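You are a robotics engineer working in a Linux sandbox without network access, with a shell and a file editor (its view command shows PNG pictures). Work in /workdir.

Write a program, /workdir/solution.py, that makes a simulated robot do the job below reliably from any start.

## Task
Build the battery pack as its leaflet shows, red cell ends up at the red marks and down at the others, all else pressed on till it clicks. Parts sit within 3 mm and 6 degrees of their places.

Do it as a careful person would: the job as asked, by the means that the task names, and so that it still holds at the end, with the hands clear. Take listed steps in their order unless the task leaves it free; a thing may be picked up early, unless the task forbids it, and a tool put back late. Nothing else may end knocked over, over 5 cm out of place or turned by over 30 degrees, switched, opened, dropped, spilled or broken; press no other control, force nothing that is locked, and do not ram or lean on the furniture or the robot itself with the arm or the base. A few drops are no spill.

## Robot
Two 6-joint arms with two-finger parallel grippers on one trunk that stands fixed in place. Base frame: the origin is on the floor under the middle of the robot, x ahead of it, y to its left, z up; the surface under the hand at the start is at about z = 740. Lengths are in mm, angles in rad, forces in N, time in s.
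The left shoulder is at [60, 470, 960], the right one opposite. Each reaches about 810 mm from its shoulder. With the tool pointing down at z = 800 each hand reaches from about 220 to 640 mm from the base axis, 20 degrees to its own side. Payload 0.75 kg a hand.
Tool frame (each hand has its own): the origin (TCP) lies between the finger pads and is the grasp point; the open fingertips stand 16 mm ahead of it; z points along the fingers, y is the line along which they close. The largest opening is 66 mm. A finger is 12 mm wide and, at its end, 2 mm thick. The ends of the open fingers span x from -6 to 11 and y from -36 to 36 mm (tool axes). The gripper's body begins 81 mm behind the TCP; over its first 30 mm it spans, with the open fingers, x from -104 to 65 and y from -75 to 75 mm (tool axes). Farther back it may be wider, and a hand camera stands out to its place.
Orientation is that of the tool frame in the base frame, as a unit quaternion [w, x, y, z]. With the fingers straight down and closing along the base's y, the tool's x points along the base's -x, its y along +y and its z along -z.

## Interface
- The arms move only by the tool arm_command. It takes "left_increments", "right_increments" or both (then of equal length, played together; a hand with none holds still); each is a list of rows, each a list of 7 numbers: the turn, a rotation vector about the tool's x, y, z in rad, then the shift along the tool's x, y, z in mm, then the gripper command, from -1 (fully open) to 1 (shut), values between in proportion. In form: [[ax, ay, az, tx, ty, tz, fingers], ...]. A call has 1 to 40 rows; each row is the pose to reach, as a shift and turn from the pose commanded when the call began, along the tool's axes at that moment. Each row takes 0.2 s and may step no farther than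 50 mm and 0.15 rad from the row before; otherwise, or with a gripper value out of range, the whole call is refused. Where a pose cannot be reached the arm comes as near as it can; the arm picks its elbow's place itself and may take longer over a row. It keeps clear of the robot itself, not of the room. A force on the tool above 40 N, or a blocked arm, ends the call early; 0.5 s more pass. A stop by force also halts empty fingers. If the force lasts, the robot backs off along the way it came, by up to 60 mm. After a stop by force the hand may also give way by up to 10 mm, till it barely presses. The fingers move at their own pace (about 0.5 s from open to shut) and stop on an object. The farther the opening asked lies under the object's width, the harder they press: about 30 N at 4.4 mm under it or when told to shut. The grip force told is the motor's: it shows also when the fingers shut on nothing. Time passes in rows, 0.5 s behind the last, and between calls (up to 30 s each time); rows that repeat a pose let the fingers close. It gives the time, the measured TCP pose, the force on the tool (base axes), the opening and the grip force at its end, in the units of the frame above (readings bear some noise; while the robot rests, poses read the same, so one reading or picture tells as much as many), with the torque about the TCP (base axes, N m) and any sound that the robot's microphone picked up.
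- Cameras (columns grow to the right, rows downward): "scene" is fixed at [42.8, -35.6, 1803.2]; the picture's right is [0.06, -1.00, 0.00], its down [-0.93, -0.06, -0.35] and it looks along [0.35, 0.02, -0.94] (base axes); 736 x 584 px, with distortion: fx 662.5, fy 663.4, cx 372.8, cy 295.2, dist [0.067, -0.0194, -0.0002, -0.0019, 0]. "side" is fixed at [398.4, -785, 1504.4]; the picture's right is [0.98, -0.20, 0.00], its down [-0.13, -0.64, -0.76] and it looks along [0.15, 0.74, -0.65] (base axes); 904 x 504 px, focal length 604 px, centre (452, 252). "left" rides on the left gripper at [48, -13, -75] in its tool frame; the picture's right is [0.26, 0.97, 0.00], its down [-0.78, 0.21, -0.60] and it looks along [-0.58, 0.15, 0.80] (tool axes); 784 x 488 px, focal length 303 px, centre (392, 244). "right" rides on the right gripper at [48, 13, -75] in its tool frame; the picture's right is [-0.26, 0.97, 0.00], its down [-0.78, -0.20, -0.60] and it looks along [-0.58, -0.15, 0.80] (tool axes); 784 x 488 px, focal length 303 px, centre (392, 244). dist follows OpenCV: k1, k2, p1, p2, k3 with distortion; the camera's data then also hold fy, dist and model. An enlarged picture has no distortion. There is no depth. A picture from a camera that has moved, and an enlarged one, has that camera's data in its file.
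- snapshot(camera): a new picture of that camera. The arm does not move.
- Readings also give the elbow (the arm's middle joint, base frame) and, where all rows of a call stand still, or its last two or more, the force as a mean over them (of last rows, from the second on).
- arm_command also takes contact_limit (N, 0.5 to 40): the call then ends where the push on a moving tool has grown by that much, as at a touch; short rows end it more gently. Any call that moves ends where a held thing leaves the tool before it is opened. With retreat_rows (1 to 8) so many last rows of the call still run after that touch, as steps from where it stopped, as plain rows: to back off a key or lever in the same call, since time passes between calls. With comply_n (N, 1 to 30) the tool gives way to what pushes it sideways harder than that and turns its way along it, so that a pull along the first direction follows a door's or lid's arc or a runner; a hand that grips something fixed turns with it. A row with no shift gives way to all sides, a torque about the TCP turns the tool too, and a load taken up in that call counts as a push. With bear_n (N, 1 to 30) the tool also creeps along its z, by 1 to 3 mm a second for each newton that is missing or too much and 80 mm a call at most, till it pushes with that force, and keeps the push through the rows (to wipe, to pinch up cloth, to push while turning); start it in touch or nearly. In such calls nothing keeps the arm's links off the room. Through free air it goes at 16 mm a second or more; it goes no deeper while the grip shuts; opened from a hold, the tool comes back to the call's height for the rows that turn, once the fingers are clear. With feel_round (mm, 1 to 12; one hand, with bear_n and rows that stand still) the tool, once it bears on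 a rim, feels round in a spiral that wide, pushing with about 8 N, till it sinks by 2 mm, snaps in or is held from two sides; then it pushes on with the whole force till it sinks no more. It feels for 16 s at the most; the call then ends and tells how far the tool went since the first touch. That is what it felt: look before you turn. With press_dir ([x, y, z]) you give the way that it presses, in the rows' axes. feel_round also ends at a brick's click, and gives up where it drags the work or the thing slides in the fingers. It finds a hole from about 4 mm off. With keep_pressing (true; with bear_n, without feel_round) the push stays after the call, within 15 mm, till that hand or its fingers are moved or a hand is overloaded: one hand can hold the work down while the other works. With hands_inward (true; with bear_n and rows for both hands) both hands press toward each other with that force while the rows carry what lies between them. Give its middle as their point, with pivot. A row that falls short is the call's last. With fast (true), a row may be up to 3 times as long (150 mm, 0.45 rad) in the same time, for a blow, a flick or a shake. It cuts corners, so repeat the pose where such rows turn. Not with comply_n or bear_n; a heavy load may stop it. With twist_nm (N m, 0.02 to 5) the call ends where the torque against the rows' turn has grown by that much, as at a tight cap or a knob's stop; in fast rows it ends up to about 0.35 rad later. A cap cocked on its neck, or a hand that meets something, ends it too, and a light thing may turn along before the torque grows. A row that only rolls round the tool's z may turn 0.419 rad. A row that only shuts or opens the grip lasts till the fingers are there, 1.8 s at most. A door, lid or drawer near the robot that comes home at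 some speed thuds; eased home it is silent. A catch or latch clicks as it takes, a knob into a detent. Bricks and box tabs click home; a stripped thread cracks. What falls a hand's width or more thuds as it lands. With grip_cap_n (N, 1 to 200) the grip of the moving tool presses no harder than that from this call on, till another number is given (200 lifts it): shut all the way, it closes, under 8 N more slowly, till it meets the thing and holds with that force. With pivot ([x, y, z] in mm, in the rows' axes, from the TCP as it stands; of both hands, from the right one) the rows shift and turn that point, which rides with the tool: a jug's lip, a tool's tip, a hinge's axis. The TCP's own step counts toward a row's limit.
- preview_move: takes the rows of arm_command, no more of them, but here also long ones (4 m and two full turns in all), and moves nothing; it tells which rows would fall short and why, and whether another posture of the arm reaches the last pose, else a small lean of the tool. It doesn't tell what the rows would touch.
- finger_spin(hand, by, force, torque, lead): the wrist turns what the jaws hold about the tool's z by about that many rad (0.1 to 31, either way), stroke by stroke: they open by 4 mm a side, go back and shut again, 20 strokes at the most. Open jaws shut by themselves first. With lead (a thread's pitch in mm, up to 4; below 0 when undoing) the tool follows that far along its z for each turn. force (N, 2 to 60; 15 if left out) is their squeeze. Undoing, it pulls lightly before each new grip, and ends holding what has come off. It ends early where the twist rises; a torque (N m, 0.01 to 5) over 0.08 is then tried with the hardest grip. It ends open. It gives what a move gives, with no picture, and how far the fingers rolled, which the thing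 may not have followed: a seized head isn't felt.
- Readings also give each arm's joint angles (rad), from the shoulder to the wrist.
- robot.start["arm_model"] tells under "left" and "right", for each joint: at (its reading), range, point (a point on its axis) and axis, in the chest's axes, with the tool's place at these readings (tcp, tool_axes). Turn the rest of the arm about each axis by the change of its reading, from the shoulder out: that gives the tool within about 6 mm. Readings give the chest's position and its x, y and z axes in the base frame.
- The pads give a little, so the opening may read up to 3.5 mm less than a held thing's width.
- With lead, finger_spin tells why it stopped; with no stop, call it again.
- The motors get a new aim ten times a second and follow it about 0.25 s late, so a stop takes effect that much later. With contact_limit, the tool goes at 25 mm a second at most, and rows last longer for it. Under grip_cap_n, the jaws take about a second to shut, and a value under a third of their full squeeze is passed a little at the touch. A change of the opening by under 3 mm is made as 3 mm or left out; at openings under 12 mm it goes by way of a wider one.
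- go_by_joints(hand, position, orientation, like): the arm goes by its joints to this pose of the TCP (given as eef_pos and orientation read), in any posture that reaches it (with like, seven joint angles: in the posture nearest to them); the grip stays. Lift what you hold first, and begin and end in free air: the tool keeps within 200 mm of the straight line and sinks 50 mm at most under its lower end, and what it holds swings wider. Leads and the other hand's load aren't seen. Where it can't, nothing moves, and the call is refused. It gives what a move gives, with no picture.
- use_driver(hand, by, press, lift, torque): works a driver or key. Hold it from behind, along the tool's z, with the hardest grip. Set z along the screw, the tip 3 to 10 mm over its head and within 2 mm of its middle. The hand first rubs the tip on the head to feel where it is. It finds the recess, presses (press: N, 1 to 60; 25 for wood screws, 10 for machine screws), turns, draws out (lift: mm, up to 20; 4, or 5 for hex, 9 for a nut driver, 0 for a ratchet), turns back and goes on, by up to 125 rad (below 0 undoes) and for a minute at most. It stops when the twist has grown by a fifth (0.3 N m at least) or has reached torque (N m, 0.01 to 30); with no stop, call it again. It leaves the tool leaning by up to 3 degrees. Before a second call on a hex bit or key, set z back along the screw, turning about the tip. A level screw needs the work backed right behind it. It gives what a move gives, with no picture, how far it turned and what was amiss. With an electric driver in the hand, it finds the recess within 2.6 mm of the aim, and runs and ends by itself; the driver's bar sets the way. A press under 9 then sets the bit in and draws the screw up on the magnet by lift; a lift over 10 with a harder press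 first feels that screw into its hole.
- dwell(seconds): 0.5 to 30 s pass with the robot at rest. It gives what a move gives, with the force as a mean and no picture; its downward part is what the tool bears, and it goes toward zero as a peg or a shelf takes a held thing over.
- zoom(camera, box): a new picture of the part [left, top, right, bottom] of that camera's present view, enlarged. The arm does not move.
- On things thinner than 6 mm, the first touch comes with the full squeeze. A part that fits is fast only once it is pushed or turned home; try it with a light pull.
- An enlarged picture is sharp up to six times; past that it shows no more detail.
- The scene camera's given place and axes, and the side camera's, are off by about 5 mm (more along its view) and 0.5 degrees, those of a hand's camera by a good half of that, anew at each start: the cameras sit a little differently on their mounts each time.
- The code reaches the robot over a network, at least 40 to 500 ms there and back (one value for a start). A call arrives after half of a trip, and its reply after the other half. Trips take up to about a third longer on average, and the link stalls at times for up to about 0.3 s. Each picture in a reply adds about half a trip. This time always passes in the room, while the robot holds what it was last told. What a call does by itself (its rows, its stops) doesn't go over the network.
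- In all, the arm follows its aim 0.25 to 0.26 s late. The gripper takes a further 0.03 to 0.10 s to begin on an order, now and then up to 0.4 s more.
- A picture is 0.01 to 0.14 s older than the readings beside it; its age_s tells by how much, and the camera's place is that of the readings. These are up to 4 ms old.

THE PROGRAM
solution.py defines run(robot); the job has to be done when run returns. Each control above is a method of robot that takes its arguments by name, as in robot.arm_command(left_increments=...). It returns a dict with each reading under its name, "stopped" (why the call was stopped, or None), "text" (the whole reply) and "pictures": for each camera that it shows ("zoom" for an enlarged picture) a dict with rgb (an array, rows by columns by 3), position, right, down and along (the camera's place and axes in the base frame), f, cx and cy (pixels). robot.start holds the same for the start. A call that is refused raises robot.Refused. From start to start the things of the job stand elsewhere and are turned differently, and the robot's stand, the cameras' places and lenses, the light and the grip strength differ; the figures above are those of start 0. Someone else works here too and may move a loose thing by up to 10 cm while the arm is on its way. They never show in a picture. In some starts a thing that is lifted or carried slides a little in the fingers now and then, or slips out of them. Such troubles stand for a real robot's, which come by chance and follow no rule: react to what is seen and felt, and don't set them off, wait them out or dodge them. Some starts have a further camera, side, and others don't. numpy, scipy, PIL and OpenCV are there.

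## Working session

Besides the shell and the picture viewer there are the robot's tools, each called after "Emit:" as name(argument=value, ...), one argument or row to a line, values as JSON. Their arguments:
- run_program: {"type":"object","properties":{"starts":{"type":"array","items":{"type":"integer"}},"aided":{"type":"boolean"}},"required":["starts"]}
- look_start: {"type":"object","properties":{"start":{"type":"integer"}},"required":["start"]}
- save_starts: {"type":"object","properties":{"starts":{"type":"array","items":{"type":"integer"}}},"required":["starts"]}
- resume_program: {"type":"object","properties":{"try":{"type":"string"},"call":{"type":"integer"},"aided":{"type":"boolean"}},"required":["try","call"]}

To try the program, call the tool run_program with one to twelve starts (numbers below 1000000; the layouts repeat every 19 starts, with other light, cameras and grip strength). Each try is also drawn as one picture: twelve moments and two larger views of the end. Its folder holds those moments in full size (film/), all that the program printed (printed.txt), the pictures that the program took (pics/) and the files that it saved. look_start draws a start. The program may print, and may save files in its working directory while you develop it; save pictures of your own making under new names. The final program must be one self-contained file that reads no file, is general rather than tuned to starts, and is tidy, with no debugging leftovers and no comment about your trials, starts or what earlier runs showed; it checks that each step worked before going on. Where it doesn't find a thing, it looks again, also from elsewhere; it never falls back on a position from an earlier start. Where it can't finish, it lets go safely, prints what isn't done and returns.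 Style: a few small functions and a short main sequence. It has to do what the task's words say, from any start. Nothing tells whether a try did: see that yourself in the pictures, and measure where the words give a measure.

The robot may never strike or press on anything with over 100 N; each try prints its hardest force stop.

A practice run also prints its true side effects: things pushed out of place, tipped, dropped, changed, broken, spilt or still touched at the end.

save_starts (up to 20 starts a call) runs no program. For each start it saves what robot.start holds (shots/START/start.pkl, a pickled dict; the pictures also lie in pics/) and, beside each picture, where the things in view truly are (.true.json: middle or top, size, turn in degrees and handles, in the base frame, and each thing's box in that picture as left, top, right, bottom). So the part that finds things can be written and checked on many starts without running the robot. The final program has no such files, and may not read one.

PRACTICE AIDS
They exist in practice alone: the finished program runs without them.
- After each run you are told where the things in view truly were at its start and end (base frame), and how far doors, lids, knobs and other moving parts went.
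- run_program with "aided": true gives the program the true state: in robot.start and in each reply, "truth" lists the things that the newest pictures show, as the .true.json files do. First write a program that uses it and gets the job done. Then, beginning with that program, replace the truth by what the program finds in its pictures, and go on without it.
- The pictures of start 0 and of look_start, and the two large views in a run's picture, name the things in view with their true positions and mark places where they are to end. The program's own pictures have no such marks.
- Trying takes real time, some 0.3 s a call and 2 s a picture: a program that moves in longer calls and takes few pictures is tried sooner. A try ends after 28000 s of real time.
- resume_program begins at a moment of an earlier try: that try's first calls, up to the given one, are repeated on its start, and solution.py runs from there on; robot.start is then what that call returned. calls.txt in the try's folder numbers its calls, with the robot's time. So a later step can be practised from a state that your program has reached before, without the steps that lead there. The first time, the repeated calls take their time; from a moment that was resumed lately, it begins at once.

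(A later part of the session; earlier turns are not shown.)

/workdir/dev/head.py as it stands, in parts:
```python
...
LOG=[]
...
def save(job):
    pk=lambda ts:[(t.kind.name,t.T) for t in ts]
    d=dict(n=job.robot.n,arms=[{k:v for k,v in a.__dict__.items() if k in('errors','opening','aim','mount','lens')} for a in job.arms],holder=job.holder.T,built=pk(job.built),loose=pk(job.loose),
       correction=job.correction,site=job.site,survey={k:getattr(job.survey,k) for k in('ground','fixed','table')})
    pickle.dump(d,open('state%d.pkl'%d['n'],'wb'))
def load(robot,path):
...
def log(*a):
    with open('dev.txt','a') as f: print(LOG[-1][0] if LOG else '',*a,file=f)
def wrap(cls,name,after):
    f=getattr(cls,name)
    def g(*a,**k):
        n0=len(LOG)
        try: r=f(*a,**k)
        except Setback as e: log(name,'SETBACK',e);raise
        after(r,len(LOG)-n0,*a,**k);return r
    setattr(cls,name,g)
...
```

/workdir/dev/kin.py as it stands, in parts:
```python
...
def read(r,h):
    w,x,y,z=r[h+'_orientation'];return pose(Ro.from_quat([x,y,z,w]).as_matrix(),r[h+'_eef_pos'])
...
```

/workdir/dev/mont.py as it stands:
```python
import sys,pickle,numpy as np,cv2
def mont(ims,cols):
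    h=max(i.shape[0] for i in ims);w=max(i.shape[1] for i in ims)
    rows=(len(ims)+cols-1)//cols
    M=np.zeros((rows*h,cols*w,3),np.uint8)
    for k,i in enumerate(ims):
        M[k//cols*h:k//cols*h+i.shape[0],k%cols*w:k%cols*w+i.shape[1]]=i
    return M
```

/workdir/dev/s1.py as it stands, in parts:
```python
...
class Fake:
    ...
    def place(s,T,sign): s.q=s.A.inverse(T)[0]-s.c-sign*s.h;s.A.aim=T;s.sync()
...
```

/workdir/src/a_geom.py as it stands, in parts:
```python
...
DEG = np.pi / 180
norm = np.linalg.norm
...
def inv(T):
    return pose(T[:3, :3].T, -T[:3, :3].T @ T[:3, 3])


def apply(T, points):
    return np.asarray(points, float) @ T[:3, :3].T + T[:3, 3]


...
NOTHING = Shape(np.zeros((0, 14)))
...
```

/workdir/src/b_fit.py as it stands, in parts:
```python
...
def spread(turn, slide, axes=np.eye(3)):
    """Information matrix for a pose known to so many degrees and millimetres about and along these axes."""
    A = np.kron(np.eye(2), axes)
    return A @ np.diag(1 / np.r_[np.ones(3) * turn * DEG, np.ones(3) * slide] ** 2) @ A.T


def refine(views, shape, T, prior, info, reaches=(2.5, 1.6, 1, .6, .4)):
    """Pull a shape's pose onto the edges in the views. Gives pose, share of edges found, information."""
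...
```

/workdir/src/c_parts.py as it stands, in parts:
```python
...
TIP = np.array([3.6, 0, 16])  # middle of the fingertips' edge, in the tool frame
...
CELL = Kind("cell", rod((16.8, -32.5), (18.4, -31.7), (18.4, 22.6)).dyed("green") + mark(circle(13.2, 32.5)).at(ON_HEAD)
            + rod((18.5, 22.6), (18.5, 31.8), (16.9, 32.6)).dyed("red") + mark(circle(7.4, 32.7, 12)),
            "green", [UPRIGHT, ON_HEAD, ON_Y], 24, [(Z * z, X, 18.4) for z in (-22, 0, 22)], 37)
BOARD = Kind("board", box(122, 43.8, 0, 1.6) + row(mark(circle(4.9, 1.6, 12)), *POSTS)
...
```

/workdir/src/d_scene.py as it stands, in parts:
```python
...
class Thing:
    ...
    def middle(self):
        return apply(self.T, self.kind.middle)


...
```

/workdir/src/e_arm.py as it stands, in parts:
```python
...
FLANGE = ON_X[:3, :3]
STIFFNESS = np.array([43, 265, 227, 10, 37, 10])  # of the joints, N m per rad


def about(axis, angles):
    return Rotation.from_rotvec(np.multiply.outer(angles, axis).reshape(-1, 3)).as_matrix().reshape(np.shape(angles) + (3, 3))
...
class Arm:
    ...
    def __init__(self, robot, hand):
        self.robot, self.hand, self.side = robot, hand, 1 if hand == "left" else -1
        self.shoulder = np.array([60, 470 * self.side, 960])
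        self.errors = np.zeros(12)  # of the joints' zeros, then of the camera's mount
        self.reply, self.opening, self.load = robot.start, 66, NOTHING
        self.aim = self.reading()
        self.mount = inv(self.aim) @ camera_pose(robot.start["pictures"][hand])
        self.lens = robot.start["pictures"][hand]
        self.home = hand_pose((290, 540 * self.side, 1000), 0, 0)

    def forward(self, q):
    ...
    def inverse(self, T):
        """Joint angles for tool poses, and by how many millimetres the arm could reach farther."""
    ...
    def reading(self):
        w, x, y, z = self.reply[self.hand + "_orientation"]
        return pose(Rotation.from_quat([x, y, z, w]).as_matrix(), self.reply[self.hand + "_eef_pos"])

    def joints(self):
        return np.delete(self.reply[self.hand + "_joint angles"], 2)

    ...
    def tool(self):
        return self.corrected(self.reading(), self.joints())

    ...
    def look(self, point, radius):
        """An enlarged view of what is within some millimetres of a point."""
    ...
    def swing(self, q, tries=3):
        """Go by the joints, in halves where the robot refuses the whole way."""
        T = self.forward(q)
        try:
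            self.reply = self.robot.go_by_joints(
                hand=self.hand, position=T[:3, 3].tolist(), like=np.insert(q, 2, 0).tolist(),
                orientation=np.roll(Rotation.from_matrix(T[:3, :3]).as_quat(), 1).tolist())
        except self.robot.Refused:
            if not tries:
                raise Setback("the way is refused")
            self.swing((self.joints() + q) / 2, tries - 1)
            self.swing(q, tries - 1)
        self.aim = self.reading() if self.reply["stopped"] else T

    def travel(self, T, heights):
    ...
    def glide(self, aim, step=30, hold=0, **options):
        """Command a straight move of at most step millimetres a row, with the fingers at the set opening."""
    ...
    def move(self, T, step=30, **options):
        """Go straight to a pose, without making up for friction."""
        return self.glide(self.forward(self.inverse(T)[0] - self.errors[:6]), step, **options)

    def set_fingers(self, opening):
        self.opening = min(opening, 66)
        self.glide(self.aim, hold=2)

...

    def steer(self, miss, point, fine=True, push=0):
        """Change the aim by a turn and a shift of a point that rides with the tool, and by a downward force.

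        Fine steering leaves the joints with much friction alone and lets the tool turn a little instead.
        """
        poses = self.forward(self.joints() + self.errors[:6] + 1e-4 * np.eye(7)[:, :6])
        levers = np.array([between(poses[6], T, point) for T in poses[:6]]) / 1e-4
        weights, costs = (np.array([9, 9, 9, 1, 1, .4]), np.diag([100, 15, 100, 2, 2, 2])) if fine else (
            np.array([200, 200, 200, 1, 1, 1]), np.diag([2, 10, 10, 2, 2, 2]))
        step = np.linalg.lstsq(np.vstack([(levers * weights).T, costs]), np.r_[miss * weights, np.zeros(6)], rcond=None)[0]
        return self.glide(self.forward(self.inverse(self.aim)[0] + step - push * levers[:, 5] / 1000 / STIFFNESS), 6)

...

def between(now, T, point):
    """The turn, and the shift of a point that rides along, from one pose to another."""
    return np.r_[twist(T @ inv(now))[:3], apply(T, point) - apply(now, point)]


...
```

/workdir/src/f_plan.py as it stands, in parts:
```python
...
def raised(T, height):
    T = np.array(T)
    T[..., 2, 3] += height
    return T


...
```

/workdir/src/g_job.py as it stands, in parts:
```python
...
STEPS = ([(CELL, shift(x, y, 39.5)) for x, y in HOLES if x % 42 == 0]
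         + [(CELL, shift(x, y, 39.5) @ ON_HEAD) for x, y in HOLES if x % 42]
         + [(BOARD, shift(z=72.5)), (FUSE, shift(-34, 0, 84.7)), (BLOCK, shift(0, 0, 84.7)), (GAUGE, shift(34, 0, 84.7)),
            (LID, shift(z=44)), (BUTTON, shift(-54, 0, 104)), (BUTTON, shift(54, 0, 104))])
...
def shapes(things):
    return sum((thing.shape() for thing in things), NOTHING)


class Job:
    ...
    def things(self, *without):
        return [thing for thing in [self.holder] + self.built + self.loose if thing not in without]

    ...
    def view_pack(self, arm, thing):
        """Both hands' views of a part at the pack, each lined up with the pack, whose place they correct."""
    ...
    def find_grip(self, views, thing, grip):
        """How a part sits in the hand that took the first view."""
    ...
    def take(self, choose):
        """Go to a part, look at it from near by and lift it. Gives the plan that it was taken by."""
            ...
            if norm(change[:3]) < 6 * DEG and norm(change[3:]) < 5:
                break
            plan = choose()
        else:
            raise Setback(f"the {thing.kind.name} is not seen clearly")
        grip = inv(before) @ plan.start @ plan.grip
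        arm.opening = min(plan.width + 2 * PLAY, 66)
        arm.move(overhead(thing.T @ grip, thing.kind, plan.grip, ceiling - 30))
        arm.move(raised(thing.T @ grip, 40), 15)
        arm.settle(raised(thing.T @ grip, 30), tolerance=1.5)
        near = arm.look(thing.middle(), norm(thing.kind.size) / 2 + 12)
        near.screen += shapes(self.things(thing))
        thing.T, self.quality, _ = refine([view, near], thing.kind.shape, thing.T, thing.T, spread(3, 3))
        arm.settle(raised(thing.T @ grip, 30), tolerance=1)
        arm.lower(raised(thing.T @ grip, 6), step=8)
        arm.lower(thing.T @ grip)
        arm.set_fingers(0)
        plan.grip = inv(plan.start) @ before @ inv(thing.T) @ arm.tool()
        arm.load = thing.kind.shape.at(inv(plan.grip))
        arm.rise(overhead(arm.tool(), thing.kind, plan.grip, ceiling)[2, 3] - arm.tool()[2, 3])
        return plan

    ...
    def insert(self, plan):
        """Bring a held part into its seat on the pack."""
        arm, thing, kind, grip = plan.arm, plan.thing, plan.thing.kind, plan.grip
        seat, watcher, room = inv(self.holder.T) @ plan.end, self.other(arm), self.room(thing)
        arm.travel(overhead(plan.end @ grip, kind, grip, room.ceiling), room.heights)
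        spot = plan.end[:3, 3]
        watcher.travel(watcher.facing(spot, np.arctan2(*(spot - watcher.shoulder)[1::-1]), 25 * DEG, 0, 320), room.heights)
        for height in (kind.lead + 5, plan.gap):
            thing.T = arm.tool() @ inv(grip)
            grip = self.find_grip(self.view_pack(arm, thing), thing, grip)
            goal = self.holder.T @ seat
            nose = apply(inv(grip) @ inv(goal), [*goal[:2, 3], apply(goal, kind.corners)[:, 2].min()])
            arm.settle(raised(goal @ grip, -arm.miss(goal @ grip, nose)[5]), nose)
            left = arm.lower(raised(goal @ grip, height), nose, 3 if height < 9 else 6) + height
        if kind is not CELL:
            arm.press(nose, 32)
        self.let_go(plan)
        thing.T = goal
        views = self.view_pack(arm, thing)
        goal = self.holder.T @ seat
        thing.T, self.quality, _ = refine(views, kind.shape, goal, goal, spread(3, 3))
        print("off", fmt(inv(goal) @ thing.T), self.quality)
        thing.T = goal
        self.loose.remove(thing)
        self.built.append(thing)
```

```bash
cd /workdir; cat dev/head.py; echo ------; cat dev/s1.py; echo -----; cat dev/x12.py; echo ----; cat dev/x7.py; cat mk.sh
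```

```text
# ================= dev
import pickle, time, copy
LOG=[]
class Spy:
    def __init__(s,r,n=0): s.r=r;s.start=r.start;s.Refused=r.Refused;s.n=n;s.m=0
    def __getattr__(s,name):
        def f(**k):
            s.m+=1
            try: r=getattr(s.r,name)(**k)
            except s.Refused as e: LOG.append((s.n,'refused '+name,k,dict(text=str(e)),s.m));raise
            s.n+=1;LOG.append((s.n,name,k,{a:b for a,b in r.items() if a!='pictures'},s.m));return r
        return f
np.set_printoptions(suppress=True,linewidth=200,precision=1)
def fmt(T): v=twist(T);return '%s %s'%((v[:3]/DEG).round(1),v[3:].round(1))
KINDS={k.name:k for k in(HOLDER,LID,BOARD,CELL,BLOCK,FUSE,GAUGE,BUTTON)}
def save(job):
    pk=lambda ts:[(t.kind.name,t.T) for t in ts]
    d=dict(n=job.robot.n,arms=[{k:v for k,v in a.__dict__.items() if k in('errors','opening','aim','mount','lens')} for a in job.arms],holder=job.holder.T,built=pk(job.built),loose=pk(job.loose),
       correction=job.correction,site=job.site,survey={k:getattr(job.survey,k) for k in('ground','fixed','table')})
    pickle.dump(d,open('state%d.pkl'%d['n'],'wb'))
def load(robot,path):
    import types
    d=pickle.load(open(path,'rb'));robot.n=d['n'];job=Job.__new__(Job);job.robot=robot;job.arms=[]
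    st=pickle.load(open('/workdir/shots/0/start.pkl','rb'))
    for h,a in zip(('left','right'),d['arms']):
        arm=Arm(types.SimpleNamespace(start=st),h);arm.robot=robot;arm.__dict__.update(a);job.arms.append(arm)
    r=robot.start if 'left_width' in robot.start else robot.r.dwell(seconds=.5)
    if r is not robot.start: robot.n+=1
    for a in job.arms: a.reply=r
    up=lambda ts:[Thing(KINDS[n],T) for n,T in ts]
    job.holder=Thing(HOLDER,d['holder']);job.built=up(d['built']);job.loose=up(d['loose']);job.correction=d['correction'];job.site=d.get('site',d['holder']);job.survey=types.SimpleNamespace(**d['survey'])
    return job
def run(robot):
    robot=Spy(robot)
    try: dev_main(robot)
    finally: pickle.dump(LOG,open('log.pkl','wb'))
VIEWS=[];JOB=[None];VERB=[1]
def draw(view,items,text='',sc=1):
    im=(255*(view.rgb[:,:,::-1]/255)**.7).astype(np.uint8).copy()
    for k,(shape,T) in enumerate(items):
        _,uv,n,l=view.edges(shape,T);t=n@[[0,-1],[1,0]]*l[:,None]*.2
        for a,b in zip(uv-t,uv+t): cv2.line(im,tuple((a*16).astype(int)),tuple((b*16).astype(int)),[(255,0,255),(0,255,0),(255,255,0)][k%3],1,cv2.LINE_AA,4)
    cv2.putText(im,text,(5,18),0,.6,(0,0,255),2);return im
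def log(*a):
    with open('dev.txt','a') as f: print(LOG[-1][0] if LOG else '',*a,file=f)
def wrap(cls,name,after):
    f=getattr(cls,name)
    def g(*a,**k):
        n0=len(LOG)
        try: r=f(*a,**k)
        except Setback as e: log(name,'SETBACK',e);raise
        after(r,len(LOG)-n0,*a,**k);return r
    setattr(cls,name,g)
def shot(views,items,tag):
    for v in views: cv2.imwrite('o%03d.jpg'%v.m,draw(v,items,'%d %s'%(v.m,tag)))
def _look(r,n,arm,*a): r.m=LOG[-1][4];VIEWS.append(r);del VIEWS[:-4]
wrap(Arm,'look',_look)
wrap(Arm,'settle',lambda r,n,arm,T,point=TIP,**k:log(' settle',n,arm.miss(T,point)[:3]/DEG,arm.miss(T,point)[3:]))
wrap(Arm,'lower',lambda r,n,arm,T,point=TIP,*a,**k:log(' lower',n,arm.miss(T,point)[:3]/DEG,arm.miss(T,point)[3:],arm.reply[arm.hand+'_ft_force']))
wrap(Arm,'press',lambda r,n,arm,*a,**k:log(' press',n,r,[(l[3][arm.hand+'_eef_pos'],l[3][arm.hand+'_ft_force']) for l in LOG[-n:]]))
wrap(Arm,'set_fingers',lambda r,n,arm,o:log(' fingers',o,arm.width()))
def _locate(r,n,job,thing,view): log('locate',thing.kind.name,'q%.2f'%r,thing.middle());shot([view],[(thing.kind.shape,thing.T)],'locate')
wrap(Job,'locate',_locate)
def _grip(r,n,job,views,thing,grip):
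    log('grip q%.2f'%job.quality,'moved',fmt(r@inv(grip)),'holder',job.holder.T[:2,3],'%.1f'%(twist(job.holder.T)[2]/DEG),[v.m for v in views])
    for v in views:
        s=v.screen;a=draw(v,[(thing.kind.shape,thing.T)],'%d grip'%v.m);v.screen=thing.shape()+job.arms[0].fingers()+job.arms[1].fingers()+shapes(t for t in job.built if t.kind is CELL)
        b=draw(v,[(NOTHING,np.eye(4)),(job.pack(),job.holder.T)][1:]*2);v.screen=s;cv2.imwrite('o%03d.jpg'%v.m,np.where(b[...,1:2].astype(int)-b[...,:1]>a[...,1:2].astype(int)-a[...,:1]+20,b,a))
wrap(Job,'find_grip',_grip)
------
from p1 import *
rng=np.random.default_rng(0)
class Fake:
    def __init__(s,A): s.A=A;s.h=np.array([3.3,17,7,3.5,4,4])*1e-3*rng.uniform(.8,1.25,6);s.c=np.array([0,-27,-10,3,-2,0])*1e-3;s.e=np.zeros(6)
    def place(s,T,sign): s.q=s.A.inverse(T)[0]-s.c-sign*s.h;s.A.aim=T;s.sync()
    def sync(s): s.A.reading=lambda:s.A.forward(s.q);s.A.joints=lambda:s.q.copy()
    def arm_command(s,**k):
        rows=np.array(k[s.A.hand+'_increments'])
        for r in rows[-1:]:
            if norm(r[:3])>1e-5: s.e[:3]=rng.normal(0,.002,3)
            if norm(r[:3])>1e-5 or norm(r[3:6])>.5: s.e[3:]=rng.normal(0,.35,3)
            c=s.A.inverse(s.A.aim@untwist(r[:6])@untwist(s.e))[0]-s.c
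            s.q=s.q.clip(c-s.h,c+s.h);s.q+=(c-s.q)/s.h*np.array([.3,.7,.7,.4,.4,.4])*1e-3
        return dict(stopped=None,text='')
def trial(ctl,n=150):
    out=[];arms=fake_arms()
    while len(out)<n:
        A=arms[len(out)%2];T=hand_pose((510+rng.uniform(-10,10),-30+rng.uniform(-40,40),rng.uniform(810,880)),-A.side*rng.uniform(20,80)*DEG,rng.uniform(33,50)*DEG,rng.choice([0,150,-150])*DEG)
        if A.ease(T)<.2 or A.ease(raised(T,60))<0: continue
        A.robot=F=Fake(A);A.reply=dict(stopped=None);F.place(raised(T,60),rng.choice([-1,1],6));A.slack=np.zeros(6);cnt=[0];g=A.glide
        A.glide=lambda *a,**k:(cnt.__setitem__(0,cnt[0]+1),Arm.glide(A,*a,**k))[1]
        ctl(A,T,TIP+[8,0,10]);m=A.miss(T,TIP+[8,0,10]);out.append((norm(m[3:5]),abs(m[5]),norm(m[:3])/DEG,cnt[0]))
    o=np.array(out);print(ctl.__name__,'side med/90%% %.2f %.2f  z %.2f %.2f  turn %.2f %.2f  calls %.1f %.0f'%tuple(np.percentile(o,[50,90],axis=0).T.ravel()))
def nudge(A,step,point):
    at=apply(A.aim,point);A.glide(pose(step[:3],at+step[3:])@pose(at=-at)@A.aim,10)
def plain(A,T,P):
    A.move(raised(T,45))
    for n in range(20):
        miss=A.miss(T,P);left=-miss[5]
        if left<.6: break
        nudge(A,np.r_[miss[:3]*(norm(miss[:3])>.6*DEG and left>12),.8*miss[3:5],-min(max(left/3.5,2),left)],P)
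H=np.array([3,15,6,3,3.5,3.5])*1e-3
def mk(gain=.7,ff=1,dead=.5,frac=3,least=2,gate=.8,wt=60):
  def wristy(A,T,P):
    def drive(step,pure=False):
        q,c=A.joints(),A.inverse(A.aim)[0]
        big=abs(step)>H/4
        dc=step+ff*np.where(big,np.sign(step)*H-A.slack,0)
        A.glide(A.forward(c+dc) if pure is False or abs(dc-step).max()>.003 else pure,10)
        dq=A.joints()-q;A.slack=np.where(abs(dq)>.003,np.sign(dq)*H,(A.slack+A.inverse(A.aim)[0]-c-dq).clip(-H,H))
    for n in range(24):
        miss=A.miss(T,P);left=-miss[5];side=norm(miss[3:5])
        if left<.6: break
        poses=A.forward(A.joints()+1e-4*np.eye(7)[:,:6]);J=np.array([between(poses[6],U,P) for U in poses[:6]]).T/1e-4
        drop=min(max(left/frac,least),left)
        if left<4 and side>gate and n<18: drop=0
        if left>18 or norm(miss[:3])>1.5*DEG:
            drive(np.linalg.solve(J,np.r_[miss[:5],-drop]))
        elif side<dead: drive(np.linalg.solve(J,[0,0,0,0,0,-drop]),raised(A.aim,-drop))
        else:
            step=np.linalg.solve(J,[0,0,0,0,0,-drop]);W=np.array([wt/3]*3+[1,1,0.])
            step[3:]+=np.linalg.lstsq((J*W[:,None])[:,3:],np.r_[0,0,0,gain*miss[3:5],0],rcond=None)[0];drive(step)
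  wristy.__name__=str((gain,ff,dead,frac,least,gate,wt));return wristy
if __name__=='__main__':
    trial(plain)
    for k in (dict(),dict(ff=0),dict(ff=.6),dict(gain=.5),dict(gain=1),dict(dead=.8),dict(gate=9),dict(gate=.5),dict(frac=2),dict(least=3)): trial(mk(**k))
-----
def dev_main(robot):
    job=load(robot,'/workdir/runs/010_start1/state73.pkl')
    for kind,seat in STEPS[:2]:
        plan=job.take(lambda:job.plan([t for t in job.loose if t.kind is kind and t.T[2,2]*seat[2,2]>-.5],job.holder.T@seat))
        job.insert(plan);save(job)
----
def dev_main(robot):
    job=Job(robot);job.get_ready();save(job)
    print(robot.n,fmt(job.holder.T),[(t.kind.name[:2],*t.middle().round().astype(int).tolist()) for t in job.loose])
cd /workdir; cat src/*.py dev/head.py dev/$1.py > solution.py; python -m py_compile solution.py
```

```bash
cd /workdir; cat dev/p7.py; echo -----; cat dev/p1.py; echo ----; cat dev/lib.py; cat dev/o.py; cat dev/g.py; ls runs; ls
```

```text
from p1 import *
for s in map(int,sys.argv[1:]):
    job=world(s);job.site=job.holder.T;line='%d:'%(s%19);t0=time.time()
    def do(p):
        global line
        line+=' %s%s%.1f'%(p.thing.kind.name[:2],p.arm.hand[0].upper(),p.score)+('' if p.final else '(%d,%d)'%tuple(p.end[:2,3]));p.thing.T=p.end
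    cut=job.cut_off()
    while cut:
        t=min(cut,key=lambda t:len(job.blockers(t)));line+=' [%s(%d,%d):'%(t.kind.name[:2],*t.middle()[:2])
        for b in job.blockers(t)[::-1]:
            if b not in cut: do(relay(b,job.room(b),job.barred(*cut)))
        goal=next(job.site@seat for kind,seat in STEPS if kind is t.kind)
        do(relay(t,job.room(t),job.barred(*[c for c in cut if c is not t]),Room(job.arms,job.survey.fixed).rate(t.kind,goal)));cut.remove(t);line+=']'
    if norm(job.holder.T-job.site)>1: do(job.plan([job.holder],job.site))
    for kind,seat in STEPS:
      for k in range(3):
        goal=job.holder.T@seat
        p=job.plan([t for t in job.loose if t.kind is kind and (kind is not CELL or t.T[2,2]*seat[2,2]>-.5)],goal);t=p.thing
        if p.score<3 or not p.final: do(p)
        if p.final or p.score==NEVER: break
      job.loose.remove(t);job.built.append(Thing(kind,goal))
    print(line,'(%.0fs)'%(time.time()-t0))
-----
from sv import *
from tr import truth
import types
def fake_arms():
    st=pickle.load(open('/workdir/shots/0/start.pkl','rb'));r=types.SimpleNamespace(start=st)
    return [Arm(r,h) for h in('left','right')]
def world(s):
    things=[Thing(KINDS[n],T) for n,T in pickle.load(open('/workdir/dev/things%d.pkl'%s,'rb'))]
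    b=[t for t in truth(s%19) if 'board' in t['name']][0]['centre']
    H=pose(Z*-np.pi/2,(512,b[1]+190,751));C=H@inv(level(things[0].T))
    for t in things: t.T=C@t.T
    job=Job.__new__(Job);job.arms=fake_arms();job.holder=Thing(HOLDER,H);job.loose=things[1:];job.built=[];job.survey=Survey(stitch(tiles(s)),C)
    return job
def desc(T): return 'lean%.0f head%.0f cam%s tiltY%.0f'%(np.degrees(np.arccos(-T[2,2])),np.degrees(np.arctan2(T[1,2],T[0,2])),'up' if T[2,0]>.2 else 'dn' if T[2,0]<-.2 else 'side',np.degrees(np.arcsin(T[2,1])))
if __name__=='__main__':
  for s in map(int,sys.argv[2:]):
    job=world(s);line='%d:'%(s%19);t0=time.time()
    for kind,seat in STEPS:
      for k in range(4):
        p=job.rescue()
        if not p: break
        line+=' [%s %s%.1f]'%(p.thing.kind.name[:2],p.arm.hand[0].upper(),p.score);p.thing.T=p.end
      line+=' '+(kind.name[:2] if kind is not CELL else '')
      for k in range(3):
        goal=job.holder.T@seat
        p=job.plan([t for t in job.loose if t.kind is kind and (kind is not CELL or t.T[2,2]*seat[2,2]>-.5)],goal);t=p.thing
        if sys.argv[1]=='v' and kind is not CELL: print(kind.name,p.arm.hand,'%.1f'%p.score,t.middle().round(),'w',p.width,'gap %.0f'%p.gap,desc(p.start@p.grip),'->',desc(p.end@p.grip),apply(p.grip,TIP).round(1),p.end[:3,3].round())
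        line+='%s%.1f'%(p.arm.hand[0].upper(),p.score)
        if p.final or p.score==NEVER: break
        t.T=p.end
      job.loose.remove(t);job.built.append(Thing(kind,goal))
    print(line,'(%.0fs)'%(time.time()-t0))
----
import sys,glob,json,pickle,time
sys.path.insert(0,'/workdir/dev')
from mont import mont
for _f in sorted(glob.glob('/workdir/src/*.py')): exec(compile(open(_f).read(),_f,'exec'))
np.set_printoptions(suppress=True,linewidth=200,precision=2)
def rundir(n): return sorted(glob.glob('/workdir/runs/%03d_*'%n))[0]
def pic(run,n):
    f=glob.glob(rundir(run)+'/pics/%03d_*.png'%n)[0];p=json.load(open(f[:-4]+'.json'));p['rgb']=cv2.imread(f)[:,:,::-1].copy();return p
def draw(view,items,gamma=.7,text='',sc=1,crop=None):
    im=(255*(view.rgb[:,:,::-1]/255)**gamma).astype(np.uint8).copy()
    if sc!=1: im=cv2.resize(im,None,fx=sc,fy=sc,interpolation=cv2.INTER_CUBIC if sc>1 else cv2.INTER_AREA)
    for k,(shape,T) in enumerate(items):
        _,uv,n,l=view.edges(shape,T);t=n@[[0,-1],[1,0]]*l[:,None]*.25
        for a,b in zip(uv-t,uv+t): cv2.line(im,tuple((((a+.5)*sc-.5)*16).astype(int)),tuple((((b+.5)*sc-.5)*16).astype(int)),[(255,0,255),(0,255,0),(255,255,0),(0,0,255)][k%4],1,cv2.LINE_AA,4)
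    if crop is not None:
        u,v=(view.project(crop[0])*sc).astype(int);r=crop[1];im=np.pad(im,((r,r),(r,r),(0,0)));u=np.clip(u,0,im.shape[1]-2*r);v=np.clip(v,0,im.shape[0]-2*r);im=im[v:v+2*r,u:u+2*r].copy()
    cv2.putText(im,text,(5,18),0,.55,(0,0,255),2)
    return im
def show(ims,cols,name='a'): cv2.imwrite('/workdir/v/%s.png'%name,mont(ims,cols))
def fmt(T): v=twist(T);return '%s %s'%((v[:3]/DEG).round(1),v[3:].round(1))
def rdir(n,s=None): return sorted(glob.glob('/workdir/runs/%03d_*%s'%(n,'' if s is None else 'start%d*'%s)))[0]
def rpic(d,n):
    f=glob.glob(d+'/pics/%03d_*.png'%n)[0];p=json.load(open(f[:-4]+'.json'));p['rgb']=cv2.imread(f)[:,:,::-1].copy();return p
KINDS={k.name:k for k in(HOLDER,LID,BOARD,CELL,BLOCK,FUSE,GAUGE,BUTTON)}
import types
def runviews(d,state):
    """calibrated hand views of a run: {picture number: View}"""
    L=pickle.load(open(d+'/log.pkl','rb'));S=pickle.load(open(state,'rb'));st=pickle.load(open('/workdir/shots/0/start.pkl','rb'));arms={}
    for h,a in zip(('left','right'),S['arms']):
        arm=Arm(types.SimpleNamespace(start=st),h);arm.__dict__.update(a);arms[h]=arm
    out={};files=sorted(glob.glob(d+'/pics/*_zoom.png'))[-sum(l[1]=='zoom' for l in L):];files=dict(zip([l[4] for l in L if l[1]=='zoom'],files))
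    for n,name,k,r,m in L:
        if 'left_width' in r:
            for a in arms.values(): a.reply=r
        if name=='zoom' and k['camera'] in arms:
            a=arms[k['camera']];p=rpic(d,int(files[m].split('/')[-1].split('_')[0]));v=View(p,a.camera(p,a.joints()),a.fingers());v.tool=v.T@inv(a.mount@untwist(a.errors[6:]));v.hand=a.hand;v.m=m;out[m]=v
    return out
import sys,cv2,glob
sys.path.insert(0,'/workdir/dev')
from mont import mont
d=sorted(glob.glob('/workdir/runs/%03d_*'%int(sys.argv[1].split(':')[0])+('start%s*'%sys.argv[1].split(':')[1] if ':' in sys.argv[1] else '')))[0]
cols=int(sys.argv[2]);sc=float(sys.argv[3]);ims=[]
for n in sys.argv[4:]:
    f=glob.glob(d+'/o%03d.jpg'%int(n)) or glob.glob(d+'/pics/%03d_*.png'%int(n))
    ims.append(cv2.resize(cv2.imread(f[0]),None,fx=sc,fy=sc,interpolation=cv2.INTER_AREA))
cv2.imwrite('/workdir/v/a.png',mont(ims,cols))
from lib import *
# python g.py RUN[:start] from to : joint lag per call
r=sys.argv[1].split(':');d=rdir(int(r[0]),int(r[1]) if len(r)>1 else None);a,b=int(sys.argv[2]),int(sys.argv[3])
L=pickle.load(open(d+'/log.pkl','rb'));st=pickle.load(open('/workdir/shots/0/start.pkl','rb'));arms={h:Arm(types.SimpleNamespace(start=st),h) for h in('left','right')}
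np.set_printoptions(precision=1,sign=' ',floatmode='fixed')
for n,name,k,r,m in L:
    hs=[]
    if 'left_width' in r:
        for x in arms.values(): x.reply=r
    if name=='go_by_joints':
        w,x,y,z=k['orientation'];A=arms[k['hand']];A.aim=pose(Rotation.from_quat([x,y,z,w]).as_matrix(),k['position']);hs=[k['hand']]
    if name=='arm_command':
        for h,A in arms.items():
            if h+'_increments' in k:
                A.aim=A.aim@untwist(np.array(k[h+'_increments'][-1][:6]));hs.append(h)
                if r['stopped'] or 'bear_n' in k: A.aim=A.reading()
    if a<=n<=b:
        if not hs: print(n,name,k.get('camera',''),r['text'][:150] if 'refused' in name else '')
        for h in hs:
            A=arms[h];lag=(A.inverse(A.aim)[0]-A.joints())*1000
            snd=[l for l in r['text'].split('\n') if 'sound' in l.lower() or 'click' in l or 'thud' in l]
            c=A.inverse(A.aim)[0];q=A.inverse(A.reading())[0];dc,dq=[(1000*(u-w)).round().astype(int) for u,w in zip((c,q),getattr(A,'last',(c,q)))];A.last=c,q;print(n,name[:2],h[0],'%.1f'%r['t'],'at',A.reading()[:3,3],'dc',dc,'dq',dq,'lag',lag.round().astype(int),'F',np.round(r[h+'_ft_force']).astype(int),'w',r[h+'_width'],r['stopped'] or '',*snd,'R' if name=='arm_command' and norm(k[h+'_increments'][-1][:3])>1e-5 else '')
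002_start0
003_start0
004_start0
005_start0
006_start1
006_start4
007_start19
007_start20
007_start21
007_start22
007_start23
007_start24
007_start25
007_start26
007_start27
007_start28
008_start29
008_start30
008_start31
008_start32
008_start33
008_start34
008_start35
008_start36
008_start37
009_start1
009_start4
010_start1
010_start4
011_start1
012_start1
013_start1
014_start1
015_start1
016_start1
017_start1
018_start1
019_start1
020_start1
__pycache__
dev
mk.sh
pics
runs
shots
solution.py
src
start0
v
```

View /workdir/start0/pics/000_side.png

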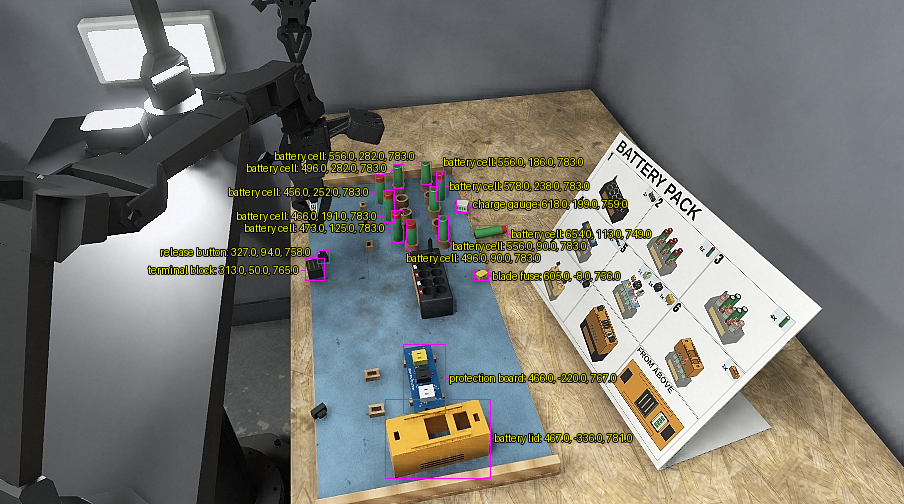

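```bash
cd /workdir; ls runs/016_start1 runs/010_start4 shots/0 shots/0/pics; cat runs/016_start1/dev.txt | cut -c1-200; python - <<E
import json
for t in json.load(open('/workdir/shots/0/pics/000_scene.true.json'))['things'] if isinstance(json.load(open('/workdir/shots/0/pics/000_scene.true.json')),dict) else json.load(open('/workdir/shots/0/pics/000_scene.true.json')): print(t)
E
```

```text
runs/010_start4:
calls.txt
film
film.png
log.pkl
pics
printed.txt
solution.py
state65.pkl

runs/016_start1:
calls.txt
dev.txt
film
film.png
log.pkl
o003.jpg
o020.jpg
o021.jpg
o038.jpg
o039.jpg
o056.jpg
o078.jpg
o079.jpg
o094.jpg
o095.jpg
pics
printed.txt
solution.py
state126.pkl
state199.pkl

shots/0:
pics
start.pkl

shots/0/pics:
000_left.json
000_left.png
000_left.true.json
000_right.json
000_right.png
000_right.true.json
000_scene.json
000_scene.png
000_scene.true.json
000_side.json
000_side.png
000_side.true.json
76 locate cell q0.83 [454.9  17.8 783.3]
80  settle 2 [-0.   0.   0.1] [-0.2  1.1  2.3]
81  settle 0 [-0.   0.2 -0.4] [0.2 0.9 1.5]
84  lower 3 [ 0.  -0.3  0.1] [-0.1  0.3  0.5] [-3.7, -7.1, 2.3]
87  lower 3 [ 0.3 -0.4  0.1] [0.4 0.6 1.2] [-4.6, -7.1, 3.0]
88  fingers 0 16.9
94 grip q0.77 moved [-0.1 -0.7 -4.1] [-2.2  0.1 -1.2] holder [507.6 -29.3] -89.6 [20, 21]
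108  settle 14 [-0.1  0.1  0.1] [-1.  -1.1 -1.8]
110  lower 2 [ 0.1  0.1 -0.1] [ -0.6  -0.3 -43.2] [-2.3, -2.8, -1.4]
112 grip q0.76 moved [-0.2  0.5 -5.4] [ 0.8  0.4 -0. ] holder [508.  -29.5] -89.7 [38, 39]
116  settle 4 [ 0.4 -0.3 -0. ] [0.3 0.3 1. ]
121  lower 5 [-0.1  0.  -0. ] [  0.4  -1.7 -83.5] [3.4, 4.5, 1.9]
122  fingers 26.4 26.8
129 locate cell q0.84 [552.5 233.7 783.1]
133  settle 2 [-0.3 -0.7 -0.1] [ 1.4 -0.5  1.9]
135  settle 1 [-0.1 -0.5 -0.2] [ 0.5 -0.3  1.7]
136  lower 1 [-0.1 -0.2  0.1] [ -0.9   0.2 -20. ] [-6.7, 2.3, 2.2]
145  lower 9 [-0.2 -0.8  0.8] [ 0.5  0.2 -0.3] [-4.2, 1.0, 2.1]
146  fingers 0 16.8
152 grip q0.79 moved [-0.7  0.7  2.7] [0.1 1.9 0.2] holder [507.9 -29.7] -90.1 [78, 79]
164  settle 12 [-0.1  0.3 -0.1] [-0.2 -0.3 -0.6]
166  lower 2 [0.2 0.5 0.1] [ -0.9   0.6 -41.7] [-10.5, 8.9, -2.1]
168 grip q0.78 moved [0.1 0.  2.8] [-0.1 -0.3 -0.2] holder [508.  -29.8] -90.0 [94, 95]
181  settle 13 [ 0.6 -0.   0.2] [ 0.2  0.3 -4.9]
194  lower 13 [-0.5 -0.9  0.4] [1.4 0.5 1.2] [-4.5, 4.1, 1.3]
195  fingers 26.4 26.8
{'name': 'battery cell', 'centre': [578.0, 238.0, 783.0], 'size': [18.0, 18.0, 65.0], 'yaw': -18.0, 'tilt': 0, 'foot_top_z': [751.0, 816.0], 'box': [215, 185, 233, 208]}
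{'name': 'battery cell', 'centre': [556.0, 90.0, 783.0], 'size': [18.0, 18.0, 65.0], 'yaw': -90.0, 'tilt': 180, 'foot_top_z': [751.0, 816.0], 'box': [302, 202, 315, 224]}
{'name': 'battery cell', 'centre': [473.0, 125.0, 783.0], 'size': [18.0, 18.0, 65.0], 'yaw': 41.0, 'tilt': 0, 'foot_top_z': [751.0, 816.0], 'box': [276, 245, 291, 270]}
{'name': 'battery cell', 'centre': [496.0, 282.0, 783.0], 'size': [18.0, 18.0, 65.0], 'yaw': -90.0, 'tilt': 180, 'foot_top_z': [751.0, 816.0], 'box': [181, 227, 199, 249]}
{'name': 'battery cell', 'centre': [654.0, 113.0, 749.0], 'size': [18.0, 18.0, 65.0], 'yaw': -85.0, 'tilt': 90, 'foot_top_z': [738.0, 760.0], 'box': [297, 157, 308, 192]}
{'name': 'battery cell', 'centre': [466.0, 191.0, 783.0], 'size': [18.0, 18.0, 65.0], 'yaw': 149.0, 'tilt': 0, 'foot_top_z': [751.0, 816.0], 'box': [234, 247, 252, 272]}
{'name': 'battery cell', 'centre': [556.0, 186.0, 783.0], 'size': [18.0, 18.0, 65.0], 'yaw': -90.0, 'tilt': 180, 'foot_top_z': [751.0, 816.0], 'box': [245, 198, 260, 221]}
{'name': 'battery cell', 'centre': [496.0, 90.0, 783.0], 'size': [18.0, 18.0, 65.0], 'yaw': -90.0, 'tilt': 0, 'foot_top_z': [751.0, 816.0], 'box': [298, 234, 312, 256]}
{'name': 'battery cell', 'centre': [556.0, 282.0, 783.0], 'size': [18.0, 18.0, 65.0], 'yaw': -90.0, 'tilt': 180, 'foot_top_z': [751.0, 816.0], 'box': [187, 194, 205, 218]}
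{'name': 'battery cell', 'centre': [456.0, 252.0, 783.0], 'size': [18.0, 18.0, 65.0], 'yaw': -130.0, 'tilt': 0, 'foot_top_z': [751.0, 816.0], 'box': [196, 250, 216, 275]}
{'name': 'protection board', 'centre': [466.0, -220.0, 767.0], 'size': [122.0, 44.0, 12.0], 'yaw': -90.0, 'tilt': 0, 'foot_top_z': [761.0, 773.0], 'box': [463, 266, 522, 294]}
{'name': 'blade fuse', 'centre': [605.0, -8.0, 756.0], 'size': [19.0, 10.0, 21.0], 'yaw': 27.0, 'tilt': 90, 'foot_top_z': [751.0, 761.0], 'box': [361, 196, 366, 206]}
{'name': 'terminal block', 'centre': [313.0, 50.0, 765.0], 'size': [26.0, 30.0, 29.0], 'yaw': 7.0, 'tilt': 0, 'foot_top_z': [751.0, 780.0], 'box': [309, 345, 329, 365]}
{'name': 'charge gauge', 'centre': [618.0, 199.0, 759.0], 'size': [16.0, 24.0, 28.0], 'yaw': -11.0, 'tilt': 90, 'foot_top_z': [751.0, 767.0], 'box': [245, 178, 263, 198]}
{'name': 'battery lid', 'centre': [467.0, -336.0, 781.0], 'size': [130.0, 54.0, 60.0], 'yaw': 4.0, 'tilt': 0, 'foot_top_z': [751.0, 811.0], 'box': [533, 237, 582, 322]}
{'name': 'release button', 'centre': [327.0, 94.0, 758.0], 'size': [14.0, 22.0, 17.0], 'yaw': -164.0, 'tilt': 90, 'foot_top_z': [751.0, 765.0], 'box': [286, 340, 301, 353]}
```

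```bash
cd /workdir; python - <<'E'
import re
s=open('src/e_arm.py').read()
a=s.index('    def steer(self');b=s.index('def between(')
new='''    def levers(self, point):
        """How each joint turns the tool and shifts a point that rides with it."""
        poses = self.forward(self.joints() + self.errors[:6] + 1e-4 * np.eye(7)[:, :6])
        return np.array([between(poses[6], T, point) for T in poses[:6]]).T / 1e-4

    def bend(self, step):
        return self.glide(self.forward(self.inverse(self.aim)[0] + step), 10)

    def sink(self, miss, point, drop, rough):
        """One step down. Fine steps mend the side error with the wrist alone, which has the least friction."""
        levers = self.levers(point)
        if rough:
            return self.bend(np.linalg.solve(levers, np.r_[miss[:5], -drop]))
        if norm(miss[3:5]) < .5:
            return self.glide(raised(self.aim, -drop), 10)
        step = np.linalg.solve(levers, -drop * np.eye(6)[5])
        step[3:] += np.linalg.lstsq(levers[:5, 3:] * np.c_[[20, 20, 20, 1, 1]], np.r_[0, 0, 0, .7 * miss[3:5]], rcond=None)[0]
        return self.bend(step)

    def lower(self, T, point=TIP, stop=0, gate=0, tolerance=.8):
        """Come down to some height over a pose, passing the gate's height only when well over the place.

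        Gives the height left, which is more than asked where something holds the tool up.
        """
        waits = 0
        for _ in range(50):
            miss = self.miss(T, point)
            left, side = -miss[5], norm(miss[3:5])
            if left < stop + (2 if stop > gate else .6) or self.slack < -PATIENCE or self.reply["stopped"]:
                break
            ahead = left - gate if left > gate - 1 else 2 * left
            drop = min(max(ahead / 3, 2) + self.slack.clip(0) / 3, left - stop + abs(self.slack) / 2, 25)
            if -1 < left - gate < 4 and side > tolerance and waits < 8 and self.slack > -2:
                drop, waits = 0, waits + 1
            if self.slack < -2 or left < gate - 1:
                miss[:5] *= 0
            self.sink(miss, point, drop, left > gate + 18 or norm(miss[:3]) > 1.5 * DEG)
            sunk = left + self.miss(T, point)[5]
            self.slack = np.float64(0) if sunk > max(drop / 2, .6) else self.slack - drop + sunk * (drop > 0)
        return -self.miss(T, point)[5]

    def press(self, point, most):
        """Push straight down, harder and harder, till something clicks."""
        aim, heard = self.aim, False
        for _ in range(int(most / 4)):
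            heard = "click" in self.bend(-4 * self.levers(point)[5] / 1000 / STIFFNESS)["text"]
            if heard or self.reply["stopped"]:
                break
        if not self.reply["stopped"]:
            self.glide(aim, 10)
        return heard

    def rise(self, height):
        """Go straight up: the shoulder's friction is taken up first, so that the tool does not stray."""
        self.glide(self.forward(self.joints() - [0, .03, .006, 0, 0, 0]), 12)
        self.glide(raised(self.aim, height), 12)
        self.slack = SLACK


'''
s=s[:a]+new+s[b:]
s=s.replace("STIFFNESS = np.array([43, 265, 227, 10, 37, 10])  # of the joints, N m per rad\n","STIFFNESS = np.array([43, 265, 227, 10, 37, 10])  # of the joints, N m per rad\nSLACK = np.float64(20)  # how far the aim may have to sink before the joints follow\nPATIENCE = 7  # how much farther it sinks before the tool counts as held up\n")
s=s.replace("self.reply, self.opening, self.load = robot.start, 66, NOTHING","self.reply, self.opening, self.load, self.slack = robot.start, 66, NOTHING, SLACK")
s=s.replace("""        self.aim = self.reading() if self.reply["stopped"] else T
""","""        self.aim, self.slack = self.reading() if self.reply["stopped"] else T, SLACK
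""")
open('src/e_arm.py','w').write(s)
s=open('src/g_job.py').read()
s=s.replace('39.5','36.5')
a=s.index('        arm.move(raised(thing.T @ grip, 40), 15)');b=s.index('        arm.set_fingers(0)')
s=s[:a]+'''        arm.lower(thing.T @ grip, stop=28)
        near = arm.look(thing.middle(), norm(thing.kind.size) / 2 + 12)
        near.screen += shapes(self.things(thing))
        thing.T, self.quality, _ = refine([view, near], thing.kind.shape, thing.T, thing.T, spread(3, 3))
        arm.lower(thing.T @ grip, tolerance=1.5)
'''+s[b:]
a=s.index('        for height in (kind.lead + 5');b=s.index('        if kind is not CELL:\n            arm.press')
s=s[:a]+'''        for height in (kind.lead + 7, plan.gap):
            thing.T = arm.tool() @ inv(grip)
            grip = self.find_grip(self.view_pack(arm, thing), thing, grip)
            goal = self.holder.T @ seat
            nose = apply(inv(grip) @ inv(goal), [*goal[:2, 3], apply(goal, kind.corners)[:, 2].min()])
            left = arm.lower(goal @ grip, nose, height, kind.lead)
'''+s[b:]
open('src/g_job.py','w').write(s)
s=open('src/c_parts.py').read()
s=s.replace("for z in (-22, 0, 22)], 37)","for z in (-22, 0, 22)], 40)")
open('src/c_parts.py','w').write(s)
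s=open('dev/head.py').read()
s=s.replace("wrap(Arm,'settle',lambda r,n,arm,T,point=TIP,**k:log(' settle',n,arm.miss(T,point)[:3]/DEG,arm.miss(T,point)[3:]))\n","")
s=s.replace("wrap(Arm,'lower',","wrap(Arm,'sink',lambda r,n,arm,miss,point,drop,rough:open('sink.txt','a').write('%s %s %s drop %.1f slack %.1f %s F %s %s\\n'%(LOG[-1][0],miss[:3]/DEG,miss[3:],drop,arm.slack,'R'*bool(rough),r[arm.hand+'_ft_force'],[l for l in r['text'].split('\\n') if 'click' in l or 'thud' in l] or '')))\nwrap(Arm,'lower',")
open('dev/head.py','w').write(s)
E
cat > dev/x14.py <<'E'
def dev_main(robot):
    job=load(robot,'/workdir/runs/010_start4/state65.pkl')
    log([(t.kind.name[:2],*t.middle().round().astype(int).tolist()) for t in job.loose])
    for kind,seat in STEPS[:1]+STEPS[10:11]:
        plan=job.take(lambda:job.plan([t for t in job.loose if t.kind is kind and t.T[2,2]*seat[2,2]>-.5],job.holder.T@seat))
        log('plan',plan.final,plan.score)
        if not plan.final: return
        job.insert(plan);save(job)
E
bash mk.sh x14; cd dev; python p7.py 20 23 2>&1 | tail -3; ls
```

```text
1: [bu(571,31): ceL5.1(356,56) hoR4.7(344,-256) buL3.1(355,-63)] hoR6.7 (8s)
4: [fu(613,24): ceL5.1(356,212) hoR4.8(380,-112) fuL-0.7(354,53)] hoR6.8 gaL4.6(373,58) (8s)
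an6.pkl
an6.py
an6.txt
an6b.py
an6c.py
c1.py
c2.py
c3.py
c4.py
c5.py
e1.py
g.py
head.py
kin.py
lib.py
m.py
mont.py
o.py
o1
o2
opt.py
opt2.py
opt3.py
p1.py
p2.py
p3.py
p4.py
p5.py
p6.py
p7.py
par.py
q1.py
q2.py
q3.py
q4.py
q5.py
q6.py
s1.py
st.pkl
sv.py
t1.py
t2.py
t3.py
t3.sh
t4.py
t5.py
things19.pkl
things20.pkl
things21.pkl
things22.pkl
things23.pkl
things24.pkl
things25.pkl
things26.pkl
things27.pkl
things28.pkl
things29.pkl
things30.pkl
things31.pkl
things32.pkl
things33.pkl
things34.pkl
things35.pkl
things36.pkl
things37.pkl
tr.py
x1.py
x10.py
x11.py
x12.py
x13.py
x14.py
x2.py
x3.py
x4.py
x5.py
x6.py
x7.py
x8.py
x9.py
```

Emit:
resume_program(
  try="010_start4",
  call=65,
)

```text
start 4: the program ran to its end; ended at 172 s after 79 calls; force stops 1, the hardest at 42 N; side effects: none; picture: runs/021_start4/film.png
truly, at the start (base frame, mm): battery cell middle [556.0, 234.0, 783.0], turned -90.0 degrees; battery cell middle [556.0, 90.0, 783.0], turned -90.0 degrees; battery cell middle [496.0, 138.0, 783.0], turned -90.0 degrees; battery cell middle [496.0, 282.0, 783.0], turned -90.0 degrees; battery cell middle [556.0, 138.0, 783.0], turned -90.0 degrees; battery cell middle [520.0, 190.0, 783.0], turned -99.0 degrees; battery cell middle [556.0, 186.0, 783.0], turned -90.0 degrees; battery cell middle [396.0, 111.0, 783.0], turned -160.0 degrees; battery cell middle [556.0, 282.0, 783.0], turned -90.0 degrees; battery cell middle [459.0, 207.0, 783.0], turned -36.0 degrees; protection board middle [466.0, -220.0, 767.0], turned -90.0 degrees; blade fuse middle [614.0, 24.0, 756.0], turned 88.0 degrees; terminal block middle [433.0, -55.0, 765.0], turned -140.0 degrees; charge gauge middle [429.0, 19.0, 759.0], turned 40.0 degrees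; battery lid middle [544.0, -290.0, 781.0], turned -76.0 degrees; release button middle [338.0, -310.0, 758.0], turned -121.0 degrees
truly, at the end (base frame, mm): battery cell middle [556.0, 234.0, 783.0], turned -90.0 degrees; battery cell middle [556.0, 90.0, 783.0], turned -90.0 degrees; battery cell middle [496.0, 138.0, 783.0], turned -90.0 degrees; battery cell middle [496.0, 282.0, 783.0], turned -90.0 degrees; battery cell middle [556.0, 138.0, 783.0], turned -90.0 degrees; battery cell middle [520.0, 190.0, 783.0], turned -99.0 degrees; battery cell middle [556.0, 186.0, 783.0], turned -90.0 degrees; battery cell middle [444.0, -14.0, 760.0], turned -177.0 degrees; battery cell middle [556.0, 282.0, 783.0], turned -90.0 degrees; battery cell middle [459.0, 207.0, 783.0], turned -36.0 degrees; protection board middle [509.0, -34.0, 827.0], turned -90.0 degrees; blade fuse middle [614.0, 24.0, 756.0], turned 88.0 degrees; terminal block middle [430.0, -57.0, 765.0], turned -136.0 degrees; charge gauge middle [421.0, 19.0, 759.0], turned 38.0 degrees; battery lid middle [544.0, -290.0, 781.0], turned -76.0 degrees; release button middle [338.0, -310.0, 758.0], turned -121.0 degrees
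off [ 0.8  0.1 -0.2] [-1.3  0.9 -1.7] 0.23852470185689853
off [-0.3 -0.   0.1] [-0.2  0.1 -2.8] 0.7303188911928475
```

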